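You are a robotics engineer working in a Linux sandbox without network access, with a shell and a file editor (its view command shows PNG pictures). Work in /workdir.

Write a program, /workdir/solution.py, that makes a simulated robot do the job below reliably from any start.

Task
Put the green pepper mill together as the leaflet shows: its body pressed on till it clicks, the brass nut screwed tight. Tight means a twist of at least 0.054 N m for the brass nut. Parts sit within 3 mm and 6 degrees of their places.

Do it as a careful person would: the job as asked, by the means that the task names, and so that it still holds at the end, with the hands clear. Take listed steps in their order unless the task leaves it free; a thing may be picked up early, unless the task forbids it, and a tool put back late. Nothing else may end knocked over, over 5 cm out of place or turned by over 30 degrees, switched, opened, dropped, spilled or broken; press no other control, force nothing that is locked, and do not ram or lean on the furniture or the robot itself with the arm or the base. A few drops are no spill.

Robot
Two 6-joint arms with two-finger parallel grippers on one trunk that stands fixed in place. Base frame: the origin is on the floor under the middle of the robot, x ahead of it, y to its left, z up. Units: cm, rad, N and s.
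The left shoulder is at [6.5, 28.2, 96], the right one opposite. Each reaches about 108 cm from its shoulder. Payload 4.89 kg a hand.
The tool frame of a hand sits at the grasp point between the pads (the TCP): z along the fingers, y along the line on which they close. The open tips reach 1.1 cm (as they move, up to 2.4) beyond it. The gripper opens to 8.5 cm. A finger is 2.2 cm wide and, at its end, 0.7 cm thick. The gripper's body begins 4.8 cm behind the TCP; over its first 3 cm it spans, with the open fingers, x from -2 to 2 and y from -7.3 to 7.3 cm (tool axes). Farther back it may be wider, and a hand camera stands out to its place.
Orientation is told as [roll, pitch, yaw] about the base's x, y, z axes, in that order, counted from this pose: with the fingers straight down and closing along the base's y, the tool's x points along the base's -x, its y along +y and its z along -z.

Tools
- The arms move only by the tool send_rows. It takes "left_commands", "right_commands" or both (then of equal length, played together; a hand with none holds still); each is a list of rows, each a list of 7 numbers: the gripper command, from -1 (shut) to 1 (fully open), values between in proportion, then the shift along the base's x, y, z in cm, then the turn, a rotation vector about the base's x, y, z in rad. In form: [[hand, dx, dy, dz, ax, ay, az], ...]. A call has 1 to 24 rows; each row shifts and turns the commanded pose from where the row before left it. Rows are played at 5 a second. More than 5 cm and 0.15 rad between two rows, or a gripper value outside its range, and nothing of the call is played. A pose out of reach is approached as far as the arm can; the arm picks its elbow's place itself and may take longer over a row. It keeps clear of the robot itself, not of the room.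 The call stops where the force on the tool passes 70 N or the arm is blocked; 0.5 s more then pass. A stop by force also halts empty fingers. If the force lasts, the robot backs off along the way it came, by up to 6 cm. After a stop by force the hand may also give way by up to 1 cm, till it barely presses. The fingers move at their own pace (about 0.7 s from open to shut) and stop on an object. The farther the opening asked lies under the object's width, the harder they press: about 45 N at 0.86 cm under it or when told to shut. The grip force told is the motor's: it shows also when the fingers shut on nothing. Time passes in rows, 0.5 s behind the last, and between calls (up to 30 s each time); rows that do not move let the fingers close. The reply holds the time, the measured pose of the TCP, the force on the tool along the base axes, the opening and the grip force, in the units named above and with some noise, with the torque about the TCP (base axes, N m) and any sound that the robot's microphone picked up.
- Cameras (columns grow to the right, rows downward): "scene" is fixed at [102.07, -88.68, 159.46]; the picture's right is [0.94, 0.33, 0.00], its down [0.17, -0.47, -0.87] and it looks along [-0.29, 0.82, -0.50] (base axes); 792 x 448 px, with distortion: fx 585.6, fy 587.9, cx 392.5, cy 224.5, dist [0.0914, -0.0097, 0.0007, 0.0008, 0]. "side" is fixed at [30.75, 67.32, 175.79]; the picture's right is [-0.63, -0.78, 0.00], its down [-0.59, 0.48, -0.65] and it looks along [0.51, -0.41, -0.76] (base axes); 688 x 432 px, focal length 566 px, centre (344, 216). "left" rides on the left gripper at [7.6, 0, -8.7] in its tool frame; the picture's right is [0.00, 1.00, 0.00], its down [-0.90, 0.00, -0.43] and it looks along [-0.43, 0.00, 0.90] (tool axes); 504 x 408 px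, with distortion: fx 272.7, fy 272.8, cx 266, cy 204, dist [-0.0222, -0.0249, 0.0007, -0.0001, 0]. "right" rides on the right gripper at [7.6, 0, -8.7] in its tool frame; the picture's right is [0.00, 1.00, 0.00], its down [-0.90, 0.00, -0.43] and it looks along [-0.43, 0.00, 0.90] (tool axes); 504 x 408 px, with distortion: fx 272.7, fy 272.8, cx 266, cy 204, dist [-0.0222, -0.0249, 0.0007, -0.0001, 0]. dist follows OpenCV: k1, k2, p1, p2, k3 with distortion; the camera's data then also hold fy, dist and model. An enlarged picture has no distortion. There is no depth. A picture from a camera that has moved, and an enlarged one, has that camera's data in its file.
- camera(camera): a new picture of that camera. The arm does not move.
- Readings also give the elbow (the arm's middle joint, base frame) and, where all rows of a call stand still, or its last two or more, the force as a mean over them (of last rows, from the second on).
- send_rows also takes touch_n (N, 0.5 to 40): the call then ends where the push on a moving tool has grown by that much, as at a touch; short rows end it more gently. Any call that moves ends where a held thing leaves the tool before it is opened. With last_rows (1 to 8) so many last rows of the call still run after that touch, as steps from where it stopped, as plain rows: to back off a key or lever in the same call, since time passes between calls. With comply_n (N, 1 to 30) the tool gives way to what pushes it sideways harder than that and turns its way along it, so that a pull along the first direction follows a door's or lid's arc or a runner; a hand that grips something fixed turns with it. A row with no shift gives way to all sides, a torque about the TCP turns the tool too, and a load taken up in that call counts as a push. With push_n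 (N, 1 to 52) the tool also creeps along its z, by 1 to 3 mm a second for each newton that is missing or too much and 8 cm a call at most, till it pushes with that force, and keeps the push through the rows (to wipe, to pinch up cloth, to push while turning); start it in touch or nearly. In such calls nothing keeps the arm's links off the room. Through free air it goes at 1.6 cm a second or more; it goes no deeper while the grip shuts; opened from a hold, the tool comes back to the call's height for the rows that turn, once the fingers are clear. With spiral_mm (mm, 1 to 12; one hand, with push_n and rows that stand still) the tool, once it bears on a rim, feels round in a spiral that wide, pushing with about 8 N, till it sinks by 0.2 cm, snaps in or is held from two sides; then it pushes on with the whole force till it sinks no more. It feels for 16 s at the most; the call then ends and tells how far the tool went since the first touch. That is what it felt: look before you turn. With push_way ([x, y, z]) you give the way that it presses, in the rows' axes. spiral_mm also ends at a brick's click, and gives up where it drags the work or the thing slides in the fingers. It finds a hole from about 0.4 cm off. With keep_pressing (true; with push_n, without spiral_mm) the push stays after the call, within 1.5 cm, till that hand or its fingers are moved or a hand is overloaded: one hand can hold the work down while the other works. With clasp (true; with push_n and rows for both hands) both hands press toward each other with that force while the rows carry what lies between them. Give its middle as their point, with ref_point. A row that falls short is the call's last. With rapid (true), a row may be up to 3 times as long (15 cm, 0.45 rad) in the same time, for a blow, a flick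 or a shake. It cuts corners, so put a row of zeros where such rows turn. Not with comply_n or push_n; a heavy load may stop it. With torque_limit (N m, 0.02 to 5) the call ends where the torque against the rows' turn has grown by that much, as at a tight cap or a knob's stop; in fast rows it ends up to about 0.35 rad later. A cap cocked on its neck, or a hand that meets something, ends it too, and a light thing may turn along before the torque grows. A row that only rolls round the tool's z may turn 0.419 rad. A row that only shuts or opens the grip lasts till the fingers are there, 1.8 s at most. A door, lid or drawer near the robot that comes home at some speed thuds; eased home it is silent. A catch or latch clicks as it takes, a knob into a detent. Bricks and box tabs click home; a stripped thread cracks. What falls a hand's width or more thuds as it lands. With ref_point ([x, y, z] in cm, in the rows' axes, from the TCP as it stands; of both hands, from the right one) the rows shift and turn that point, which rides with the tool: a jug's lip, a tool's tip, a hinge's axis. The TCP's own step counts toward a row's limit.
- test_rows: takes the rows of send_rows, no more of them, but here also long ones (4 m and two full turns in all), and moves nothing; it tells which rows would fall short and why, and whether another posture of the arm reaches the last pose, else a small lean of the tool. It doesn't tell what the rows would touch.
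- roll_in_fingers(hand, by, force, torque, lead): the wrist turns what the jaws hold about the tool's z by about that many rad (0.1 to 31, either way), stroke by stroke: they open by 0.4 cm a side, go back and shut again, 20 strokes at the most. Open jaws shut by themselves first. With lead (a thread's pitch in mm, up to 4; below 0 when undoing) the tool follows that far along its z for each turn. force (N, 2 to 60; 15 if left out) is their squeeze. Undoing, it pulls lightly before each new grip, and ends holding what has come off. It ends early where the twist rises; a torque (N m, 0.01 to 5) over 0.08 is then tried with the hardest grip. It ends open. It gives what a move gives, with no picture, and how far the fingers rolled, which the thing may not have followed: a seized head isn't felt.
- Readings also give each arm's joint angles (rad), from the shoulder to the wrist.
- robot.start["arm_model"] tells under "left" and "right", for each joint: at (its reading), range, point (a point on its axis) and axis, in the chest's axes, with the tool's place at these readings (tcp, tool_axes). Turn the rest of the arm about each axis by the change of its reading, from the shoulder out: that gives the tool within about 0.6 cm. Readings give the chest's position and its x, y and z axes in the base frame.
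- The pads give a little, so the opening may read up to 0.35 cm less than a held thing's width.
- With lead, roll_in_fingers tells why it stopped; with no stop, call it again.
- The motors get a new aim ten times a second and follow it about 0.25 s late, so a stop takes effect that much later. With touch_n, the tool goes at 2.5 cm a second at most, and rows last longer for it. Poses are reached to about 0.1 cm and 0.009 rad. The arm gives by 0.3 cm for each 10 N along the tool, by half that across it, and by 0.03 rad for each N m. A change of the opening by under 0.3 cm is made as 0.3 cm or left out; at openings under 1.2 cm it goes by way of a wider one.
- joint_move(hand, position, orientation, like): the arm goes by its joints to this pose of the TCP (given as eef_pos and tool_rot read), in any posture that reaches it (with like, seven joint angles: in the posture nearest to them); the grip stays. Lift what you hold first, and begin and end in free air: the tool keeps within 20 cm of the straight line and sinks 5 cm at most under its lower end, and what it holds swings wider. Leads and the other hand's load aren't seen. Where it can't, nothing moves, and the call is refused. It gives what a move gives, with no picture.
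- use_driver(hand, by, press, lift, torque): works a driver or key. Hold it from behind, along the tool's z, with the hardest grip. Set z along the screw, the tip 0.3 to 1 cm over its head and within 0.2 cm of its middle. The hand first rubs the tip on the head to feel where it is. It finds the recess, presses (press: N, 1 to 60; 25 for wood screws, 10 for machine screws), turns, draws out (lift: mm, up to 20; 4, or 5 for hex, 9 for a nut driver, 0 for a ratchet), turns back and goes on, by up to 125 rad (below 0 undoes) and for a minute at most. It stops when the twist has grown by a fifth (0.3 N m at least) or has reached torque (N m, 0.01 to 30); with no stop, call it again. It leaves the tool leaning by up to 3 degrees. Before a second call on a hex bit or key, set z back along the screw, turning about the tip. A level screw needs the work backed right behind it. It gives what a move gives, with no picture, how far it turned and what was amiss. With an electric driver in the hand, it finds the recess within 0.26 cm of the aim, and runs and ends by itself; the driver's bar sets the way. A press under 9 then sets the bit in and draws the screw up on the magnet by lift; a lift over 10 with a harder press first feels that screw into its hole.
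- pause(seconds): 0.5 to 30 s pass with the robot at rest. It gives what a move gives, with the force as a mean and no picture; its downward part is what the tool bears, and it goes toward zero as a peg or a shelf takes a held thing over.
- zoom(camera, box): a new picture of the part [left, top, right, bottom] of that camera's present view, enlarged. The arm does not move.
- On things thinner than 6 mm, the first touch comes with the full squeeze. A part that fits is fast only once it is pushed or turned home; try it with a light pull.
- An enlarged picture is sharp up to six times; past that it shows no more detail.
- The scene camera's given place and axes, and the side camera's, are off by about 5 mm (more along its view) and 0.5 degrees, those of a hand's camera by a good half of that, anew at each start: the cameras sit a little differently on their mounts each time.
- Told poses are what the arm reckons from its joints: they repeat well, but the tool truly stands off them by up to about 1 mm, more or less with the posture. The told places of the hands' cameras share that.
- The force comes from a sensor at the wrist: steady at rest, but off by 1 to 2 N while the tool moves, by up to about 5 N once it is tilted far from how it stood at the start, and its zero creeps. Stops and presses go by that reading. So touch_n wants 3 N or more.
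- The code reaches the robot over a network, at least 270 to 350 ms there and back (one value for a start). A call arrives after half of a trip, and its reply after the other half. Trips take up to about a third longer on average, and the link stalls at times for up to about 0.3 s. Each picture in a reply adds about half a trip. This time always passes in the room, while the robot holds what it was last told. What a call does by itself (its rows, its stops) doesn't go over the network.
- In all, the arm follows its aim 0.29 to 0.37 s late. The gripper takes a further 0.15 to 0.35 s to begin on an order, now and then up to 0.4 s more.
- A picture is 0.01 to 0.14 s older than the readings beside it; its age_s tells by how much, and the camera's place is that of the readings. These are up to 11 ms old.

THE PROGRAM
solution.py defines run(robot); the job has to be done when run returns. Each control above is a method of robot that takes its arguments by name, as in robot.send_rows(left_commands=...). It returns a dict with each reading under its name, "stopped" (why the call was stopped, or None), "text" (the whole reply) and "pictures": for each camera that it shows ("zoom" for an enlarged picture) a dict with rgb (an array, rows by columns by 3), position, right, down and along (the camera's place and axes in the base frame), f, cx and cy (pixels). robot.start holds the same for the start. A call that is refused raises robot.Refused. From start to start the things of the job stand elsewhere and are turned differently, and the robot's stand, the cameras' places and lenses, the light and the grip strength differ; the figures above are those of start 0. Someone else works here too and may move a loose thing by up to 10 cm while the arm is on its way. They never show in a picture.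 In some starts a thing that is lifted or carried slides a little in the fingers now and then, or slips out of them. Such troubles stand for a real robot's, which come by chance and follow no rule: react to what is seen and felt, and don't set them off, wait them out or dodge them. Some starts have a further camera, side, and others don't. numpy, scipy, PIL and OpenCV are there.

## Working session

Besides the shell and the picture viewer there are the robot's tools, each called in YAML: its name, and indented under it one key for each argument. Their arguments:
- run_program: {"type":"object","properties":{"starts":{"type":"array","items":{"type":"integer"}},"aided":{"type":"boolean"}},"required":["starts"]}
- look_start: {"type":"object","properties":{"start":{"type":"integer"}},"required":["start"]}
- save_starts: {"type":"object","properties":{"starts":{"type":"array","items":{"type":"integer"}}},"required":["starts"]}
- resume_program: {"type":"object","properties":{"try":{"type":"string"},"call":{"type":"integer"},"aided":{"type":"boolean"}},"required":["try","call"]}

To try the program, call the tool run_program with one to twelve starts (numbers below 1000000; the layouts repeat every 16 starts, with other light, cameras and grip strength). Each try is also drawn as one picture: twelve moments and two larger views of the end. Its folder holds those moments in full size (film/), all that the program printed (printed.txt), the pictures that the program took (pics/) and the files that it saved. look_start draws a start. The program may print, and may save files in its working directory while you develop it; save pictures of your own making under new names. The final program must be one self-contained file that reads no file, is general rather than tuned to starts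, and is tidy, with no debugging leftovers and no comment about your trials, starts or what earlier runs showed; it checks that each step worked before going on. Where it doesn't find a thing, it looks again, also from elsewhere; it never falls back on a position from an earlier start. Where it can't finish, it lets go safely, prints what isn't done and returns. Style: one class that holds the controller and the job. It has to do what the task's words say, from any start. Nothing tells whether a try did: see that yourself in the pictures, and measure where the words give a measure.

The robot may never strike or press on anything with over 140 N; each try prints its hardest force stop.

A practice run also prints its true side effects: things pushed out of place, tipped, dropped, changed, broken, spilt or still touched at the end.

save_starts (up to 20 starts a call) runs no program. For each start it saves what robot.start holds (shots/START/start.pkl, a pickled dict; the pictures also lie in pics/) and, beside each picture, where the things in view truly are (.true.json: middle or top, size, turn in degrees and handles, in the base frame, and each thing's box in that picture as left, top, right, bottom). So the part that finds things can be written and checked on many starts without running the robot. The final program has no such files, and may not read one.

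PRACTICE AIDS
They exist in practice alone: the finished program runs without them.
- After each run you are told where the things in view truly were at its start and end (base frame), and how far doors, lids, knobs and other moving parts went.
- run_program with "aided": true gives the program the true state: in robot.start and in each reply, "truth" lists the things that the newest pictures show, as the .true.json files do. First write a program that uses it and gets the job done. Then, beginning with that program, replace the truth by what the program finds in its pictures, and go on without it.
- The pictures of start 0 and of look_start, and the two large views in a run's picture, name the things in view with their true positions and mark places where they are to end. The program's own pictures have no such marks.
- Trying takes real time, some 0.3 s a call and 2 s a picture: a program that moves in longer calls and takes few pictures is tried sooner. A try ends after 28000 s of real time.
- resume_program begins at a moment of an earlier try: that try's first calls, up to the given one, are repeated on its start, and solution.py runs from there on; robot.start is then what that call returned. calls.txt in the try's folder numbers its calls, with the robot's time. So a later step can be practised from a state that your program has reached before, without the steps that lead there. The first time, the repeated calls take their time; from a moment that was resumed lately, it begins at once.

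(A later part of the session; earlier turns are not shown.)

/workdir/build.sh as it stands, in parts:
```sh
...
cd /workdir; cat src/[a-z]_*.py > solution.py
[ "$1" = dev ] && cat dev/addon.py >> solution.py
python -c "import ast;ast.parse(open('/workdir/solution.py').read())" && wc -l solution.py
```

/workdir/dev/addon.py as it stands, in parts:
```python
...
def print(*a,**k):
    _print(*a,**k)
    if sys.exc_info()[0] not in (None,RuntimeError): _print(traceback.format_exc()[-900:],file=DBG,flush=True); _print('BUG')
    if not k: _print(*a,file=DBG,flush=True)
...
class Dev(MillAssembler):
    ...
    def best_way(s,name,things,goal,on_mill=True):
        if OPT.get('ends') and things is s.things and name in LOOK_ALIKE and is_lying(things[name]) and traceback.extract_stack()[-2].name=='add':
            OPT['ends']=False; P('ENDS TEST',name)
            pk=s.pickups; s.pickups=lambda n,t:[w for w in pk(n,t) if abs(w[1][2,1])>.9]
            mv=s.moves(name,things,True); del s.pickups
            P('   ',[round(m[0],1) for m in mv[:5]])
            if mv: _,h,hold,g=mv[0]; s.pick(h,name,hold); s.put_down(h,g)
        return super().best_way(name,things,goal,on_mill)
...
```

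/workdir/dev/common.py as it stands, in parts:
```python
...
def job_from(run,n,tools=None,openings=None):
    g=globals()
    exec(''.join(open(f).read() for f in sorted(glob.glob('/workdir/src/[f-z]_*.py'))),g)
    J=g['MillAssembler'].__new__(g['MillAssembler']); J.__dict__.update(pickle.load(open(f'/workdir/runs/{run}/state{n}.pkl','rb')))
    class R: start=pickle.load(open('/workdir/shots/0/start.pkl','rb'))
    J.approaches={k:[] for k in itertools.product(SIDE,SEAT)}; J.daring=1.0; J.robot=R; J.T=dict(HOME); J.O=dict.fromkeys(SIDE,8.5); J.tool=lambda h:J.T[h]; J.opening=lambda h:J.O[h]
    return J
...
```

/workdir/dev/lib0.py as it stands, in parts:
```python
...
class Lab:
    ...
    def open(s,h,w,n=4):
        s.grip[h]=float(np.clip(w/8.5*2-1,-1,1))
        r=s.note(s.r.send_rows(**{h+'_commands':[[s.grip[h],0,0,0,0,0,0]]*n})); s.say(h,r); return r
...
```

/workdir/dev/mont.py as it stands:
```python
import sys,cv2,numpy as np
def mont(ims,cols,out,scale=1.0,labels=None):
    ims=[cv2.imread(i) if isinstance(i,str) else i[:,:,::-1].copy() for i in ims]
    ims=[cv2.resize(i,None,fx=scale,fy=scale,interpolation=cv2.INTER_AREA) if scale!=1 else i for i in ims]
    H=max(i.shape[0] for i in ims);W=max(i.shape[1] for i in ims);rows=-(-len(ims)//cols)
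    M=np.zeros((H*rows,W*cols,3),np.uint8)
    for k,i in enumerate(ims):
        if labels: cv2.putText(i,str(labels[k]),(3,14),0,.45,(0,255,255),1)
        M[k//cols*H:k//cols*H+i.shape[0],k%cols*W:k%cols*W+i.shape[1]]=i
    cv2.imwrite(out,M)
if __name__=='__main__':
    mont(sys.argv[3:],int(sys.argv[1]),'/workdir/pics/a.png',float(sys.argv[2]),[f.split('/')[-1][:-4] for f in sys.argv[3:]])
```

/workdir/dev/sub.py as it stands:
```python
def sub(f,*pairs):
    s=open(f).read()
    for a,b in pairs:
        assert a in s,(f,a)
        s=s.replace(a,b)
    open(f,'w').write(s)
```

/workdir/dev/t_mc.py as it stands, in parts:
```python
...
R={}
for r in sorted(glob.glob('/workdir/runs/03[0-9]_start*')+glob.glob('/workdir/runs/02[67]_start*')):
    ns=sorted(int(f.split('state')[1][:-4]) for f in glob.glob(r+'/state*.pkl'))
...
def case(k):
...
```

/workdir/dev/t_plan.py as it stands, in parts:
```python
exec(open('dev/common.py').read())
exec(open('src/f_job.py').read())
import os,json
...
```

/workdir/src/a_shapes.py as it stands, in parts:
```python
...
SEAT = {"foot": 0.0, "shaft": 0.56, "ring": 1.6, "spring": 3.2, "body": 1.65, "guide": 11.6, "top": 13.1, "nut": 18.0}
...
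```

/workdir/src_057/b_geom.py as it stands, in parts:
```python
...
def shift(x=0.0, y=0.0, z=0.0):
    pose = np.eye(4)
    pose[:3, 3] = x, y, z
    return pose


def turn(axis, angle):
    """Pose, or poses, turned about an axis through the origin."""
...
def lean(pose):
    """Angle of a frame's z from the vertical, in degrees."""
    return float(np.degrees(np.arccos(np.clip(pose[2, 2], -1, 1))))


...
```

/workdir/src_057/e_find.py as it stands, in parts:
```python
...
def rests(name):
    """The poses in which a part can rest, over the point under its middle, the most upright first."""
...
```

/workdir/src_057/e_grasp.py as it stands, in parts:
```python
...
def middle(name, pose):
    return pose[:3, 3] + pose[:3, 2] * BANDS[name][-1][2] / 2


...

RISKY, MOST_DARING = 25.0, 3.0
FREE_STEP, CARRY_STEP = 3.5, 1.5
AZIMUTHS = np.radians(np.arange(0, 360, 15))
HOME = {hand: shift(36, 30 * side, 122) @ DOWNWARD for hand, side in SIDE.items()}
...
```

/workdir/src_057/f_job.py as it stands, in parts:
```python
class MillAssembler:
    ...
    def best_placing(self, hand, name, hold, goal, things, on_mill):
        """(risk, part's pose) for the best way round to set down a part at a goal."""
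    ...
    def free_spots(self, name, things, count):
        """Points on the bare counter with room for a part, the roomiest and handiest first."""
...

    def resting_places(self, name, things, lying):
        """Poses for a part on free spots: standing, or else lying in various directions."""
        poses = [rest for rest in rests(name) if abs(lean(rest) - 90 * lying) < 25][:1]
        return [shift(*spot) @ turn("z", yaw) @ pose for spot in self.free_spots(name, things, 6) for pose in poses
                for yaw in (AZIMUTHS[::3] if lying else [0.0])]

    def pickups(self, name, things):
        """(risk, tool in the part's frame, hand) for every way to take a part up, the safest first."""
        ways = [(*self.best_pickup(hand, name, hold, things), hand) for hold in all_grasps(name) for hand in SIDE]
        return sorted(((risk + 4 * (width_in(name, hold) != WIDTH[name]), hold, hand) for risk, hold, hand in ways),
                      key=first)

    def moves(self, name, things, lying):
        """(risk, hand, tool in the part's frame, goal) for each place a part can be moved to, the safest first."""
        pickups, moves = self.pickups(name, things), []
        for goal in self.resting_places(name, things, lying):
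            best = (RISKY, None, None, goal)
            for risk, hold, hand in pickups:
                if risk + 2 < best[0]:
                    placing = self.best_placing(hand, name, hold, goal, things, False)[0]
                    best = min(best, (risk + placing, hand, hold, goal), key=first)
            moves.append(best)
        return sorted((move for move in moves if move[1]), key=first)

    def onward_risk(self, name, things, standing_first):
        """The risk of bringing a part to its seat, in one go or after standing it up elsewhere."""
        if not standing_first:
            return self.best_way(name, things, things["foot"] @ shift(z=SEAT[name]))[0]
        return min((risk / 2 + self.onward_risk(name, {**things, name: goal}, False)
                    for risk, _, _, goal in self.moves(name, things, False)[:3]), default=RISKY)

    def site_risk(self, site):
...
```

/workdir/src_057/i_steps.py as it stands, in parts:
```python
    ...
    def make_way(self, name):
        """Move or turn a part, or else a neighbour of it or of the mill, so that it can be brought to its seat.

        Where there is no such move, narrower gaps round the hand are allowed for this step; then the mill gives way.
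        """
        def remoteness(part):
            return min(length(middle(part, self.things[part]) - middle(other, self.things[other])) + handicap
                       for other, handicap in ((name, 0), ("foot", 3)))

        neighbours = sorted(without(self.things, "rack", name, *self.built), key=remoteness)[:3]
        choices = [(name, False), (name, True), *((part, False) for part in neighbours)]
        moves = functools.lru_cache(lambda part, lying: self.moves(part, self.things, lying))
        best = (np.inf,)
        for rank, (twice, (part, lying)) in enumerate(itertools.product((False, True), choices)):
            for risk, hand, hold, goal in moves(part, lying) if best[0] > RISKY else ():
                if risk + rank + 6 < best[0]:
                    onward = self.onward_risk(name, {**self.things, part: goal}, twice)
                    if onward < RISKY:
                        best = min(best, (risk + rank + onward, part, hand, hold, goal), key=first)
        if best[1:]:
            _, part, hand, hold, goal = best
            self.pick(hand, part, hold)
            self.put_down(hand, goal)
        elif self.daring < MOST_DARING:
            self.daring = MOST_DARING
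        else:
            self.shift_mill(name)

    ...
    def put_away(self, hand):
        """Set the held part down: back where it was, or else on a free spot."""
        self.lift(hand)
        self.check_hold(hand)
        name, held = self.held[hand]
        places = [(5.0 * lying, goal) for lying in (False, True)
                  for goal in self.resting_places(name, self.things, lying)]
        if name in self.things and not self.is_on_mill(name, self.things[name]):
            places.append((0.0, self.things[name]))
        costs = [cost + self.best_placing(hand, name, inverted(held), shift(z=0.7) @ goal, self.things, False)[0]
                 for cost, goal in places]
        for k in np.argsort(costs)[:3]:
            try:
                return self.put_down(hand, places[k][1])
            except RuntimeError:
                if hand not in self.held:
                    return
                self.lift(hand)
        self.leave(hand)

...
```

```bash
cd /workdir; sed -i "s#glob.glob('/workdir/runs/03\[0-9\]_start\*')+glob.glob('/workdir/runs/02\[67\]_start\*')#glob.glob('/workdir/runs/04[37]_start*')+glob.glob('/workdir/runs/056_start*')#" dev/t_mc.py; sed -i "s/J.daring=1.0;/J.daring=1.0; J.unseen=[];/" dev/common.py; export OMP_NUM_THREADS=1 OPENBLAS_NUM_THREADS=1; (LEAN="(178,180)" V=1 timeout 560 python dev/t_mc.py 0 14 drop nut > /tmp/a.txt 2>&1 &  LEAN="(178,180)" V=1 timeout 560 python dev/t_mc.py 100 14 drop ring top guide > /tmp/b.txt 2>&1; wait); cat /tmp/a.txt /tmp/b.txt | cut -c1-170
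```

```text
True 0 056_start167 nut lean 180 [-13.  -4.] x 65 {} ['nut', 'nut'] 9s
True 1 056_start161 nut lean 180 [ -2. -15.] x 69 {'rack': 2.6} ['nut', 'nut'] 16s
True 2 056_start167 nut lean 180 [-16.   5.] x 62 {} ['nut', 'nut'] 8s
True 3 056_start166 nut lean 180 [-1. 15.] x 67 {'leaf': 2.3} ['nut', 'nut'] 6s
True 4 056_start165 nut lean 180 [ -7. -32.] x 65 {} ['nut', 'nut'] 11s
False 5 056_start164 nut lean 180 [ 8. 18.] x 81 {} ['mill 6cm 9', 'mill 5cm 9', 'mill 5cm 9', 'mill 5cm 9'] 146s
True 6 056_start161 nut lean 180 [-14. -13.] x 58 {} ['nut', 'nut'] 21s
False 7 047_start158 nut lean 180 [11. 17.] x 86 {} ['mill 4cm 9', 'mill 5cm 9', 'mill 5cm 9', 'mill 5cm 9'] 116s
True 8 056_start165 nut lean 180 [-14. -17.] x 58 {} ['nut', 'nut'] 7s
True 9 056_start160 nut lean 180 [-2.  7.] x 71 {'foot': 3.2} ['nut', 'nut'] 11s
True 10 056_start166 nut lean 180 [ 7. 11.] x 73 {} ['mill 5cm 9', 'nut', 'nut'] 25s
True 11 047_start155 nut lean 180 [  7. -17.] x 80 {} ['nut', 'nut'] 8s
True 12 056_start163 nut lean 180 [-11.  21.] x 70 {} ['nut', 'nut'] 16s
True 13 047_start154 nut lean 180 [18.  7.] x 81 {'rack': 2.4} ['nut', 'nut'] 8s
[('moves', 2, 11), ('moves', 3, 1), ('moves', 4, 2), ('nut', False, 2), ('nut', True, 12)]
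True 100 056_start166 guide lean 180 [ -0. -12.] x 68 {} ['guide'] 2s
True 101 047_start157 guide lean 180 [10. 21.] x 78 {} ['guide'] 1s
True 102 056_start161 ring lean 180 [ -6. -23.] x 65 {} ['ring'] 5s
True 103 056_start162 ring lean 180 [-1. -7.] x 69 {'top': 1.2, 'foot': 1.9} ['ring'] 5s
True 104 056_start165 guide lean 180 [-10. -16.] x 61 {'nut': 1.9} ['guide'] 1s
True 105 047_start157 top lean 178 [4. 7.] x 73 {'foot': 3.0} ['top'] 4s
True 106 056_start162 guide lean 180 [ -0. -26.] x 69 {} ['guide'] 1s
True 107 047_start153 top lean 178 [ 1. 25.] x 67 {} ['top'] 4s
True 108 047_start152 guide lean 180 [-15.  13.] x 57 {} ['guide'] 1s
True 109 056_start162 top lean 178 [  9. -15.] x 79 {} ['top'] 3s
True 110 056_start163 guide lean 180 [-4. -4.] x 77 {'foot': 0.9} ['guide'] 1s
True 111 056_start161 ring lean 180 [12.  1.] x 74 {'top': 1.6, 'foot': 1.4} ['mill 12cm 18', 'mill 5cm 17', 'ring'] 72s
True 112 047_start156 ring lean 180 [ 10. -14.] x 83 {'nut': 0.8} ['ring', 'ring'] 8s
True 113 047_start157 ring lean 180 [-1. -6.] x 67 {'foot': 1.2} ['ring'] 3s
[('guide', True, 6), ('moves', 1, 12), ('moves', 2, 1), ('moves', 3, 1), ('ring', True, 5), ('top', True, 3)]
```

```bash
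cd /workdir; grep -n "lying\b" src/f_job.py src/i_steps.py | grep -v is_lying | cut -c1-150; python - <<'E'
import sys; sys.path.insert(0,'dev')
from sub import sub
sub('src/f_job.py',
('''    def resting_places(self, name, things, lying):
        """Poses for a part on free spots: standing, or else lying in various directions."""
        poses = [rest for rest in rests(name) if abs(lean(rest) - 90 * lying) < 25][:1]
        return [shift(*spot) @ turn("z", yaw) @ pose for spot in self.free_spots(name, things, 6) for pose in poses
                for yaw in (AZIMUTHS[::3] if lying else [0.0])]
''','''    def resting_places(self, name, things, posture):
        """Poses for a part on free spots: standing, lying in various directions, or upside down."""
        poses = [rest for rest in rests(name) if abs(lean(rest) - posture) < 25][:1]
        return [shift(*spot) @ turn("z", yaw) @ pose for spot in self.free_spots(name, things, 6) for pose in poses
                for yaw in (AZIMUTHS[::3] if posture == LYING else [0.0])]
'''),
('def moves(self, name, things, lying):','def moves(self, name, things, posture):'),
('for goal in self.resting_places(name, things, lying):','for goal in self.resting_places(name, things, posture):'),
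('''    def onward_risk(self, name, things, standing_first):
        """The risk of bringing a part to its seat, in one go or after standing it up elsewhere."""
        if not standing_first:
            return self.best_way(name, things, things["foot"] @ shift(z=SEAT[name]))[0]
        return min((risk / 2 + self.onward_risk(name, {**things, name: goal}, False)
                    for risk, _, _, goal in self.moves(name, things, False)[:3]), default=RISKY)
''','''    def onward_risk(self, name, things, postures):
        """The risk of bringing a part to its seat, after setting it down elsewhere in each of these postures."""
        if not postures:
            return self.best_way(name, things, things["foot"] @ shift(z=SEAT[name]))[0]
        return min((risk / 2 + self.onward_risk(name, {**things, name: goal}, postures[1:])
                    for risk, _, _, goal in self.moves(name, things, postures[0])[:3]), default=RISKY)
'''))
sub('src/i_steps.py',
('''        choices = [(name, False), (name, True), *((part, False) for part in neighbours)]
        moves = functools.lru_cache(lambda part, lying: self.moves(part, self.things, lying))
        best = (np.inf,)
        for rank, (twice, (part, lying)) in enumerate(itertools.product((False, True), choices)):
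            for risk, hand, hold, goal in moves(part, lying) if best[0] > RISKY else ():
                if risk + rank + 6 < best[0]:
                    onward = self.onward_risk(name, {**self.things, part: goal}, twice)
''','''        choices = [(name, STANDING), (name, LYING), *((part, STANDING) for part in neighbours)]
        plans = [(*choice, later) for later in ((), (STANDING,)) for choice in choices]
        if lean(self.things[name]) > 170:
            plans += [(name, UPSIDE_DOWN, later) for later in ((STANDING,), (LYING, STANDING))]
        moves = functools.lru_cache(lambda part, posture: self.moves(part, self.things, posture))
        best = (np.inf,)
        for rank, (part, posture, later) in enumerate(plans):
            for risk, hand, hold, goal in moves(part, posture) if best[0] > RISKY else ():
                if risk + rank + 6 < best[0]:
                    onward = self.onward_risk(name, {**self.things, part: goal}, later)
'''),
('''        places = [(5.0 * lying, goal) for lying in (False, True)
                  for goal in self.resting_places(name, self.things, lying)]
''','''        places = [(cost, goal) for cost, posture in ((0.0, STANDING), (5.0, LYING), (10.0, UPSIDE_DOWN))
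                  for goal in self.resting_places(name, self.things, posture)]
'''))
sub('src/e_grasp.py',
('''RISKY, MOST_DARING = 25.0, 3.0
''','''RISKY, MOST_DARING = 25.0, 3.0
STANDING, LYING, UPSIDE_DOWN = 0, 90, 180
'''))
sub('dev/addon.py',('mv=s.moves(name,things,True)','mv=s.moves(name,things,90)'))
E
export OMP_NUM_THREADS=1 OPENBLAS_NUM_THREADS=1; (LEAN="(178,180)" V=1 K="[5,7,10]+list(range(14,30))" timeout 560 python dev/t_mc.py 0 -1 drop nut > /tmp/a.txt 2>&1 &  LEAN="(178,180)" V=1 K="[111,112]+list(range(114,140))" timeout 560 python dev/t_mc.py 100 -1 drop ring top guide > /tmp/b.txt 2>&1; wait); cat /tmp/a.txt /tmp/b.txt | grep -v "^True.*\['[a-z]*'\] .s\|^True.*\['nut', 'nut'\] 1\?.s" | cut -c1-170
```

```text
src/f_job.py:151:    def resting_places(self, name, things, lying):
src/f_job.py:152:        """Poses for a part on free spots: standing, or else lying in various directions."""
src/f_job.py:153:        poses = [rest for rest in rests(name) if abs(lean(rest) - 90 * lying) < 25][:1]
src/f_job.py:155:                for yaw in (AZIMUTHS[::3] if lying else [0.0])]
src/f_job.py:163:    def moves(self, name, things, lying):
src/f_job.py:166:        for goal in self.resting_places(name, things, lying):
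src/i_steps.py:159:        moves = functools.lru_cache(lambda part, lying: self.moves(part, self.things, lying))
src/i_steps.py:161:        for rank, (twice, (part, lying)) in enumerate(itertools.product((False, True), choices)):
src/i_steps.py:162:            for risk, hand, hold, goal in moves(part, lying) if best[0] > RISKY else ():
src/i_steps.py:311:        places = [(5.0 * lying, goal) for lying in (False, True)
src/i_steps.py:312:                  for goal in self.resting_places(name, self.things, lying)]
False 5 056_start164 nut lean 180 [ 8. 18.] x 81 {} ['mill 6cm 9', 'mill 5cm 9', 'mill 5cm 9', 'mill 5cm 9'] 308s
True 111 056_start161 ring lean 180 [3. 5.] x 74 {'top': 1.6, 'foot': 1.4} ['ring', 'ring'] 30s
True 112 047_start156 ring lean 180 [ 10. -14.] x 83 {'nut': 0.8} ['ring', 'ring'] 8s
True 116 047_start156 ring lean 180 [ 8. -8.] x 82 {'rack': 1.6} ['ring', 'ring'] 9s
True 126 047_start157 ring lean 180 [8. 6.] x 76 {'top': 0.5} ['ring', 'ring'] 49s
True 127 056_start162 ring lean 180 [ 7. -0.] x 76 {'top': 1.0, 'foot': 1.2} ['mill 3cm 19', 'ring', 'ring'] 45s
True 138 056_start164 top lean 178 [ 2. -7.] x 76 {'rack': 2.9, 'foot': 1.4} ['top', 'top'] 5s
[('guide', True, 13), ('moves', 1, 22), ('moves', 2, 5), ('moves', 3, 1), ('ring', True, 7), ('top', True, 8)]
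```

```bash
cd /workdir; export OMP_NUM_THREADS=1 OPENBLAS_NUM_THREADS=1; cat > /tmp/t.py <<'E'
import sys,os; sys.argv=['x','0','0','drop','nut']; os.environ['LEAN']='(178,180)'
exec(open('/workdir/dev/t_mc.py').read())
r,J,name=case(5); print(J.things['foot'][:3,3],J.things['rack'][:3,3],J.edge,middle(name,J.things[name]))
def show(things):
    return [(round(float(r),1),round(180-lean(h)),round(180-lean(things[name]@h)),hand[0]) for r,h,hand in J.pickups(name,things) if r<RISKY]
for d in (1,3):
  J.daring=d; print('daring',d,show(J.things))
  for m in J.moves(name,J.things,180):
    t=time.time(); T={**J.things,name:m[3]}; mv=J.moves(name,T,90); print(round(m[0],1),m[3][:3,3],[round(float(x[0]),1) for x in mv[:3]],[s for s in show(T) if s[2]>45],f'{time.time()-t:.0f}s')
    for x in mv[:2]: print('      ',x[3][:3,3],[round(float(y[0]),1) for y in J.moves(name,{**T,name:x[3]},0)[:3]])
E
python /tmp/t.py | cut -c1-260
```

```text
[74.07 -2.71 90.02] [ 81.97 -15.54  90.1 ] 67.5 [80.98  4.38 90.89]
daring 1 [(1.1, 160, 20, 'l'), (1.1, 150, 30, 'l'), (1.1, 140, 40, 'l'), (1.1, 140, 40, 'l'), (1.2, 170, 10, 'l'), (1.3, 160, 20, 'l'), (2.1, 180, 0, 'l'), (3.8, 128, 52, 'l'), (6.2, 160, 20, 'r'), (6.2, 160, 20, 'r'), (10.8, 140, 40, 'l'), (22.7, 128, 52, 'r'
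1.5 [75.75 13.25 91.69] [1.2, 1.2, 1.3] [(0.5, 118, 62, 'l'), (0.6, 118, 62, 'r'), (0.7, 128, 52, 'l'), (0.8, 128, 52, 'r')] 4s
       [75.18  8.82 91.16] []
       [79.93  7.07 91.16] []
1.5 [80.5  11.5  91.69] [11.3, 11.3, 11.7] [(3.5, 128, 52, 'l'), (3.8, 128, 52, 'r')] 3s
       [75.18  8.82 91.16] []
       [79.93  7.07 91.16] []
1.5 [75.75  8.25 91.69] [1.3, 1.3, 1.4] [(0.5, 118, 62, 'l'), (0.8, 128, 52, 'l'), (0.9, 118, 62, 'r'), (1.1, 128, 52, 'r')] 3s
       [75.18  8.82 91.16] []
       [79.93  7.07 91.16] []
1.6 [80.5   6.5  91.69] [11.4, 11.4, 11.8] [(3.6, 128, 52, 'l'), (4.9, 128, 52, 'r')] 3s
       [75.18  8.82 91.16] []
       [79.93  7.07 91.16] []
2.0 [84.    2.5  91.69] [11.6, 11.6, 12.0] [(4.0, 128, 52, 'l')] 3s
       [75.18  8.82 91.16] []
       [79.93  7.07 91.16] []
2.4 [ 73.75 -11.75  91.69] [1.8, 1.8, 1.9] [(0.8, 118, 62, 'r'), (1.0, 128, 52, 'r'), (1.2, 118, 62, 'l'), (1.4, 128, 52, 'l')] 4s
       [ 73.18 -12.32  91.16] []
       [75.18  8.82 91.16] []
daring 3 [(0.9, 140, 40, 'l'), (0.9, 140, 40, 'l'), (0.9, 150, 30, 'l'), (0.9, 160, 20, 'l'), (0.9, 160, 20, 'l'), (1.0, 170, 10, 'l'), (1.7, 180, 0, 'l'), (3.4, 128, 52, 'l'), (5.4, 160, 20, 'r'), (5.4, 160, 20, 'r'), (6.7, 128, 52, 'r'), (10.6, 140, 40, 'l')
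1.2 [75.75 13.25 91.69] [0.9, 1.0, 1.0] [(0.4, 118, 62, 'l'), (0.5, 118, 62, 'r'), (0.7, 128, 52, 'l'), (0.8, 128, 52, 'r')] 3s
       [75.18 13.82 91.16] []
       [75.18  8.82 91.16] []
1.2 [75.75  8.25 91.69] [1.0, 1.0, 1.1] [(0.4, 118, 62, 'l'), (0.6, 118, 62, 'r'), (0.7, 128, 52, 'l'), (0.9, 128, 52, 'r')] 3s
       [75.18 13.82 91.16] []
       [75.18  8.82 91.16] []
1.3 [80.5   6.5  91.69] [11.1, 11.1, 11.2] [(3.4, 128, 52, 'l'), (4.4, 128, 52, 'r')] 3s
       [75.18 13.82 91.16] []
       [75.18  8.82 91.16] []
1.3 [84.    2.5  91.69] [11.2, 11.2, 11.3] [(3.5, 128, 52, 'l'), (5.6, 128, 52, 'r')] 4s
       [75.18 13.82 91.16] []
       [75.18  8.82 91.16] []
1.4 [ 73.75 -11.75  91.69] [1.0, 1.0, 1.1] [(0.4, 118, 62, 'r'), (0.6, 118, 62, 'l'), (0.7, 128, 52, 'r'), (0.9, 128, 52, 'l')] 3s
       [ 73.18 -12.32  91.16] []
       [ 74.32 -12.32  91.16] []
1.4 [80.5  11.5  91.69] [11.0, 11.0, 11.1] [(3.3, 128, 52, 'l'), (3.7, 128, 52, 'r')] 3s
       [75.18 13.82 91.16] []
       [75.18  8.82 91.16] []
```

```bash
cd /workdir; export OMP_NUM_THREADS=1 OPENBLAS_NUM_THREADS=1; cat > /tmp/t.py <<'E'
import sys,os; sys.argv=['x','0','0','drop','nut']; os.environ['LEAN']='(178,180)'
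exec(open('/workdir/dev/t_mc.py').read())
r,J,name=case(5); print(J.level,[(round(lean(q)),q[:3,3]) for q in rests('nut')])
def show(things):
    return [(round(float(r),1),round(180-lean(h)),round(180-lean(things[name]@h)),hand[0]) for r,h,hand in J.pickups(name,things) if r<RISKY]
m=J.moves(name,J.things,180)[0]; T={**J.things,name:m[3]}; mv=J.moves(name,T,90); print(len(mv))
for x in mv[:1]+mv[20:21]:
    T2={**T,name:x[3]}; print(round(x[0],1),x[3][:3,3],x[3][:3,2],[s for s in show(T2) if s[1]<70])
    for g in J.resting_places(name,T2,0):
        print('   ',g[:3,3],[(round(180-lean(h)),hand[0],round(float(J.best_placing(hand,name,h,g,T2,False)[0]),1)) for r,h,hand in J.pickups(name,T2) if r<RISKY and 180-lean(h)<70])
E
python /tmp/t.py | cut -c1-260
```

```text
90.09447580986138 [(0, array([ 0.,  0., -0.])), (89, array([-0.8 ,  0.  ,  1.07])), (128, array([-0.63,  0.  ,  1.62])), (180, array([-0. ,  0. ,  1.6]))]
16
1.2 [75.18  8.82 91.16] [ 0.71 -0.71  0.02] []
    [75.75  8.25 90.09] []
    [75.75 13.25 90.09] []
    [80.5   6.5  90.09] []
    [80.5  11.5  90.09] []
    [ 73.75 -11.75  90.09] []
    [84.    2.5  90.09] []
```

```bash
cd /workdir; python - <<'E'
import sys; sys.path.insert(0,'dev')
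from sub import sub
sub('src/f_job.py',
('''        """The risk of bringing a part to its seat, after setting it down elsewhere in each of these postures."""
        if not postures:
            return self.best_way''','''        """The risk of setting a part down in each of these postures in turn."""
        if not postures:
            return 0.0
        if postures[0] == SEATED:
            return self.best_way'''))
sub('src/i_steps.py',
('''        plans = [(*choice, later) for later in ((), (STANDING,)) for choice in choices]
        if lean(self.things[name]) > 170:
            plans += [(name, UPSIDE_DOWN, later) for later in ((STANDING,), (LYING, STANDING))]
''','''        plans = [(*choice, later) for later in ([SEATED], [STANDING, SEATED]) for choice in choices]
        if lean(self.things[name]) > 170:
            plans += [(name, UPSIDE_DOWN, [STANDING, SEATED]), (name, LYING, []), (name, UPSIDE_DOWN, [LYING])]
'''))
sub('src/e_grasp.py',
('''STANDING, LYING, UPSIDE_DOWN = 0, 90, 180
''','''STANDING, LYING, UPSIDE_DOWN, SEATED = 0, 90, 180, None
'''))
sub('src/f_job.py',('if postures[0] == SEATED:','if postures[0] is SEATED:'))
E
export OMP_NUM_THREADS=1 OPENBLAS_NUM_THREADS=1; (LEAN="(178,180)" V=1 K="[5,7,10]+list(range(14,26))" timeout 560 python dev/t_mc.py 0 -1 drop nut > /tmp/a.txt 2>&1 &  LEAN="(178,180)" V=1 K="list(range(26,46))" timeout 560 python dev/t_mc.py 100 -1 drop nut > /tmp/b.txt 2>&1; wait); cat /tmp/a.txt /tmp/b.txt | grep -v "^True.*\['[a-z]*'\] .s\|^True.*\['nut', 'nut'\] 1\?.s" | cut -c1-170
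```

```text
True 5 056_start164 nut lean 180 [7. 7.] x 81 {} ['nut', 'nut', 'nut'] 25s
True 7 047_start158 nut lean 180 [14.  9.] x 86 {} ['nut', 'nut', 'nut'] 28s
True 10 056_start166 nut lean 180 [5. 6.] x 73 {} ['nut', 'nut', 'nut'] 18s
True 15 047_start154 nut lean 180 [12.  5.] x 76 {'rack': 1.0} ['nut', 'nut', 'nut'] 19s
[('moves', 2, 11), ('moves', 3, 4), ('nut', True, 15)]
False 31 056_start162 nut lean 180 [22.  4.] x 92 {} [] 9s
True 39 047_start158 nut lean 180 [ 4. 14.] x 77 {} ['nut', 'nut', 'nut'] 34s
True 41 056_start164 nut lean 180 [-4.  5.] x 70 {'foot': 2.0} ['nut', 'nut', 'nut'] 36s
True 43 056_start162 nut lean 180 [14.  5.] x 84 {'leaf': 1.9} ['nut', 'nut', 'nut'] 15s
True 44 056_start164 nut lean 180 [-0.  5.] x 74 {'foot': 0.8} ['nut', 'nut', 'nut'] 23s
[('moves', 0, 1), ('moves', 2, 15), ('moves', 3, 4), ('nut', False, 1), ('nut', True, 19)]
```

```bash
cd /workdir && ls && cat build.sh && wc -l src/* && diff -r src_057 src
```

```text
build.sh
dev
pics
runs
shots
solution.py
src
src_037
src_043
src_048
src_057
start0
summ.py
#!/bin/bash
cd /workdir; cat src/[a-z]_*.py > solution.py
[ "$1" = dev ] && cat dev/addon.py >> solution.py
python -c "import ast;ast.parse(open('/workdir/solution.py').read())" && wc -l solution.py
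    22 src/a_head.py
    62 src/a_shapes.py
   184 src/b_geom.py
   121 src/c_cam.py
   176 src/d_fit.py
   167 src/e_find.py
   216 src/e_grasp.py
   212 src/f_job.py
   128 src/g_move.py
   351 src/h_look.py
   381 src/i_steps.py
  2020 total
diff -r src_057/a_shapes.py src/a_shapes.py
16c16,17
<     "nut": [(0, 0, 0), (1.07, 0, 1), (1.09, 1.23, 0), (0.8, 1.6, 1), (0, 1.6, 0)],
---
>     "nut": [(0, 1, 0), (0.27, 1, 0), (0.27, 0.1, 1), (0.37, 0, 1), (1.07, 0, 1), (1.09, 1.23, 0), (0.8, 1.6, 1),
>             (0, 1.6, 0)],
diff -r src_057/e_grasp.py src/e_grasp.py
198a199
> STANDING, LYING, UPSIDE_DOWN, SEATED = 0, 90, 180, None
diff -r src_057/f_job.py src/f_job.py
151,153c151,153
<     def resting_places(self, name, things, lying):
<         """Poses for a part on free spots: standing, or else lying in various directions."""
<         poses = [rest for rest in rests(name) if abs(lean(rest) - 90 * lying) < 25][:1]
---
>     def resting_places(self, name, things, posture):
>         """Poses for a part on free spots: standing, lying in various directions, or upside down."""
>         poses = [rest for rest in rests(name) if abs(lean(rest) - posture) < 25][:1]
155c155
<                 for yaw in (AZIMUTHS[::3] if lying else [0.0])]
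---
>                 for yaw in (AZIMUTHS[::3] if posture == LYING else [0.0])]
163c163
<     def moves(self, name, things, lying):
---
>     def moves(self, name, things, posture):
166c166
<         for goal in self.resting_places(name, things, lying):
---
>         for goal in self.resting_places(name, things, posture):
175,177c175,179
<     def onward_risk(self, name, things, standing_first):
<         """The risk of bringing a part to its seat, in one go or after standing it up elsewhere."""
<         if not standing_first:
---
>     def onward_risk(self, name, things, postures):
>         """The risk of setting a part down in each of these postures in turn."""
>         if not postures:
>             return 0.0
>         if postures[0] is SEATED:
179,180c181,182
<         return min((risk / 2 + self.onward_risk(name, {**things, name: goal}, False)
<                     for risk, _, _, goal in self.moves(name, things, False)[:3]), default=RISKY)
---
>         return min((risk / 2 + self.onward_risk(name, {**things, name: goal}, postures[1:])
>                     for risk, _, _, goal in self.moves(name, things, postures[0])[:3]), default=RISKY)
diff -r src_057/h_look.py src/h_look.py
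233c233,234
<                 best = max(best, (support + 0.05 * (lean(pose) < 10), pose), key=first)
---
>                 likely = not is_lying(pose) if name == "nut" else lean(pose) < 10
>                 best = max(best, (support + 0.05 * likely, pose), key=first)
277,279c278,280
<         if is_lying(pose) and name in ("ring", "nut"):
<             centre = shift(*middle(name, pose))
<             end_for_end, rival = self.fit_part(name, centre @ turn("z", np.pi) @ inverted(centre) @ pose, views, reach)
---
>         if name in ("ring", "nut") and not tipping:
>             centre, half_turn = shift(*middle(name, pose)), turn("z" if is_lying(pose) else "x", np.pi)
>             end_for_end, rival = self.fit_part(name, centre @ half_turn @ inverted(centre) @ pose, views, reach)
diff -r src_057/i_steps.py src/i_steps.py
158,159c158,162
<         choices = [(name, False), (name, True), *((part, False) for part in neighbours)]
<         moves = functools.lru_cache(lambda part, lying: self.moves(part, self.things, lying))
---
>         choices = [(name, STANDING), (name, LYING), *((part, STANDING) for part in neighbours)]
>         plans = [(*choice, later) for later in ([SEATED], [STANDING, SEATED]) for choice in choices]
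>         if lean(self.things[name]) > 170:
>             plans += [(name, UPSIDE_DOWN, [STANDING, SEATED]), (name, LYING, []), (name, UPSIDE_DOWN, [LYING])]
>         moves = functools.lru_cache(lambda part, posture: self.moves(part, self.things, posture))
161,162c164,165
<         for rank, (twice, (part, lying)) in enumerate(itertools.product((False, True), choices)):
<             for risk, hand, hold, goal in moves(part, lying) if best[0] > RISKY else ():
---
>         for rank, (part, posture, later) in enumerate(plans):
>             for risk, hand, hold, goal in moves(part, posture) if best[0] > RISKY else ():
164c167
<                     onward = self.onward_risk(name, {**self.things, part: goal}, twice)
---
>                     onward = self.onward_risk(name, {**self.things, part: goal}, later)
311,312c314,315
<         places = [(5.0 * lying, goal) for lying in (False, True)
<                   for goal in self.resting_places(name, self.things, lying)]
---
>         places = [(cost, goal) for cost, posture in ((0.0, STANDING), (5.0, LYING), (10.0, UPSIDE_DOWN))
>                   for goal in self.resting_places(name, self.things, posture)]
```

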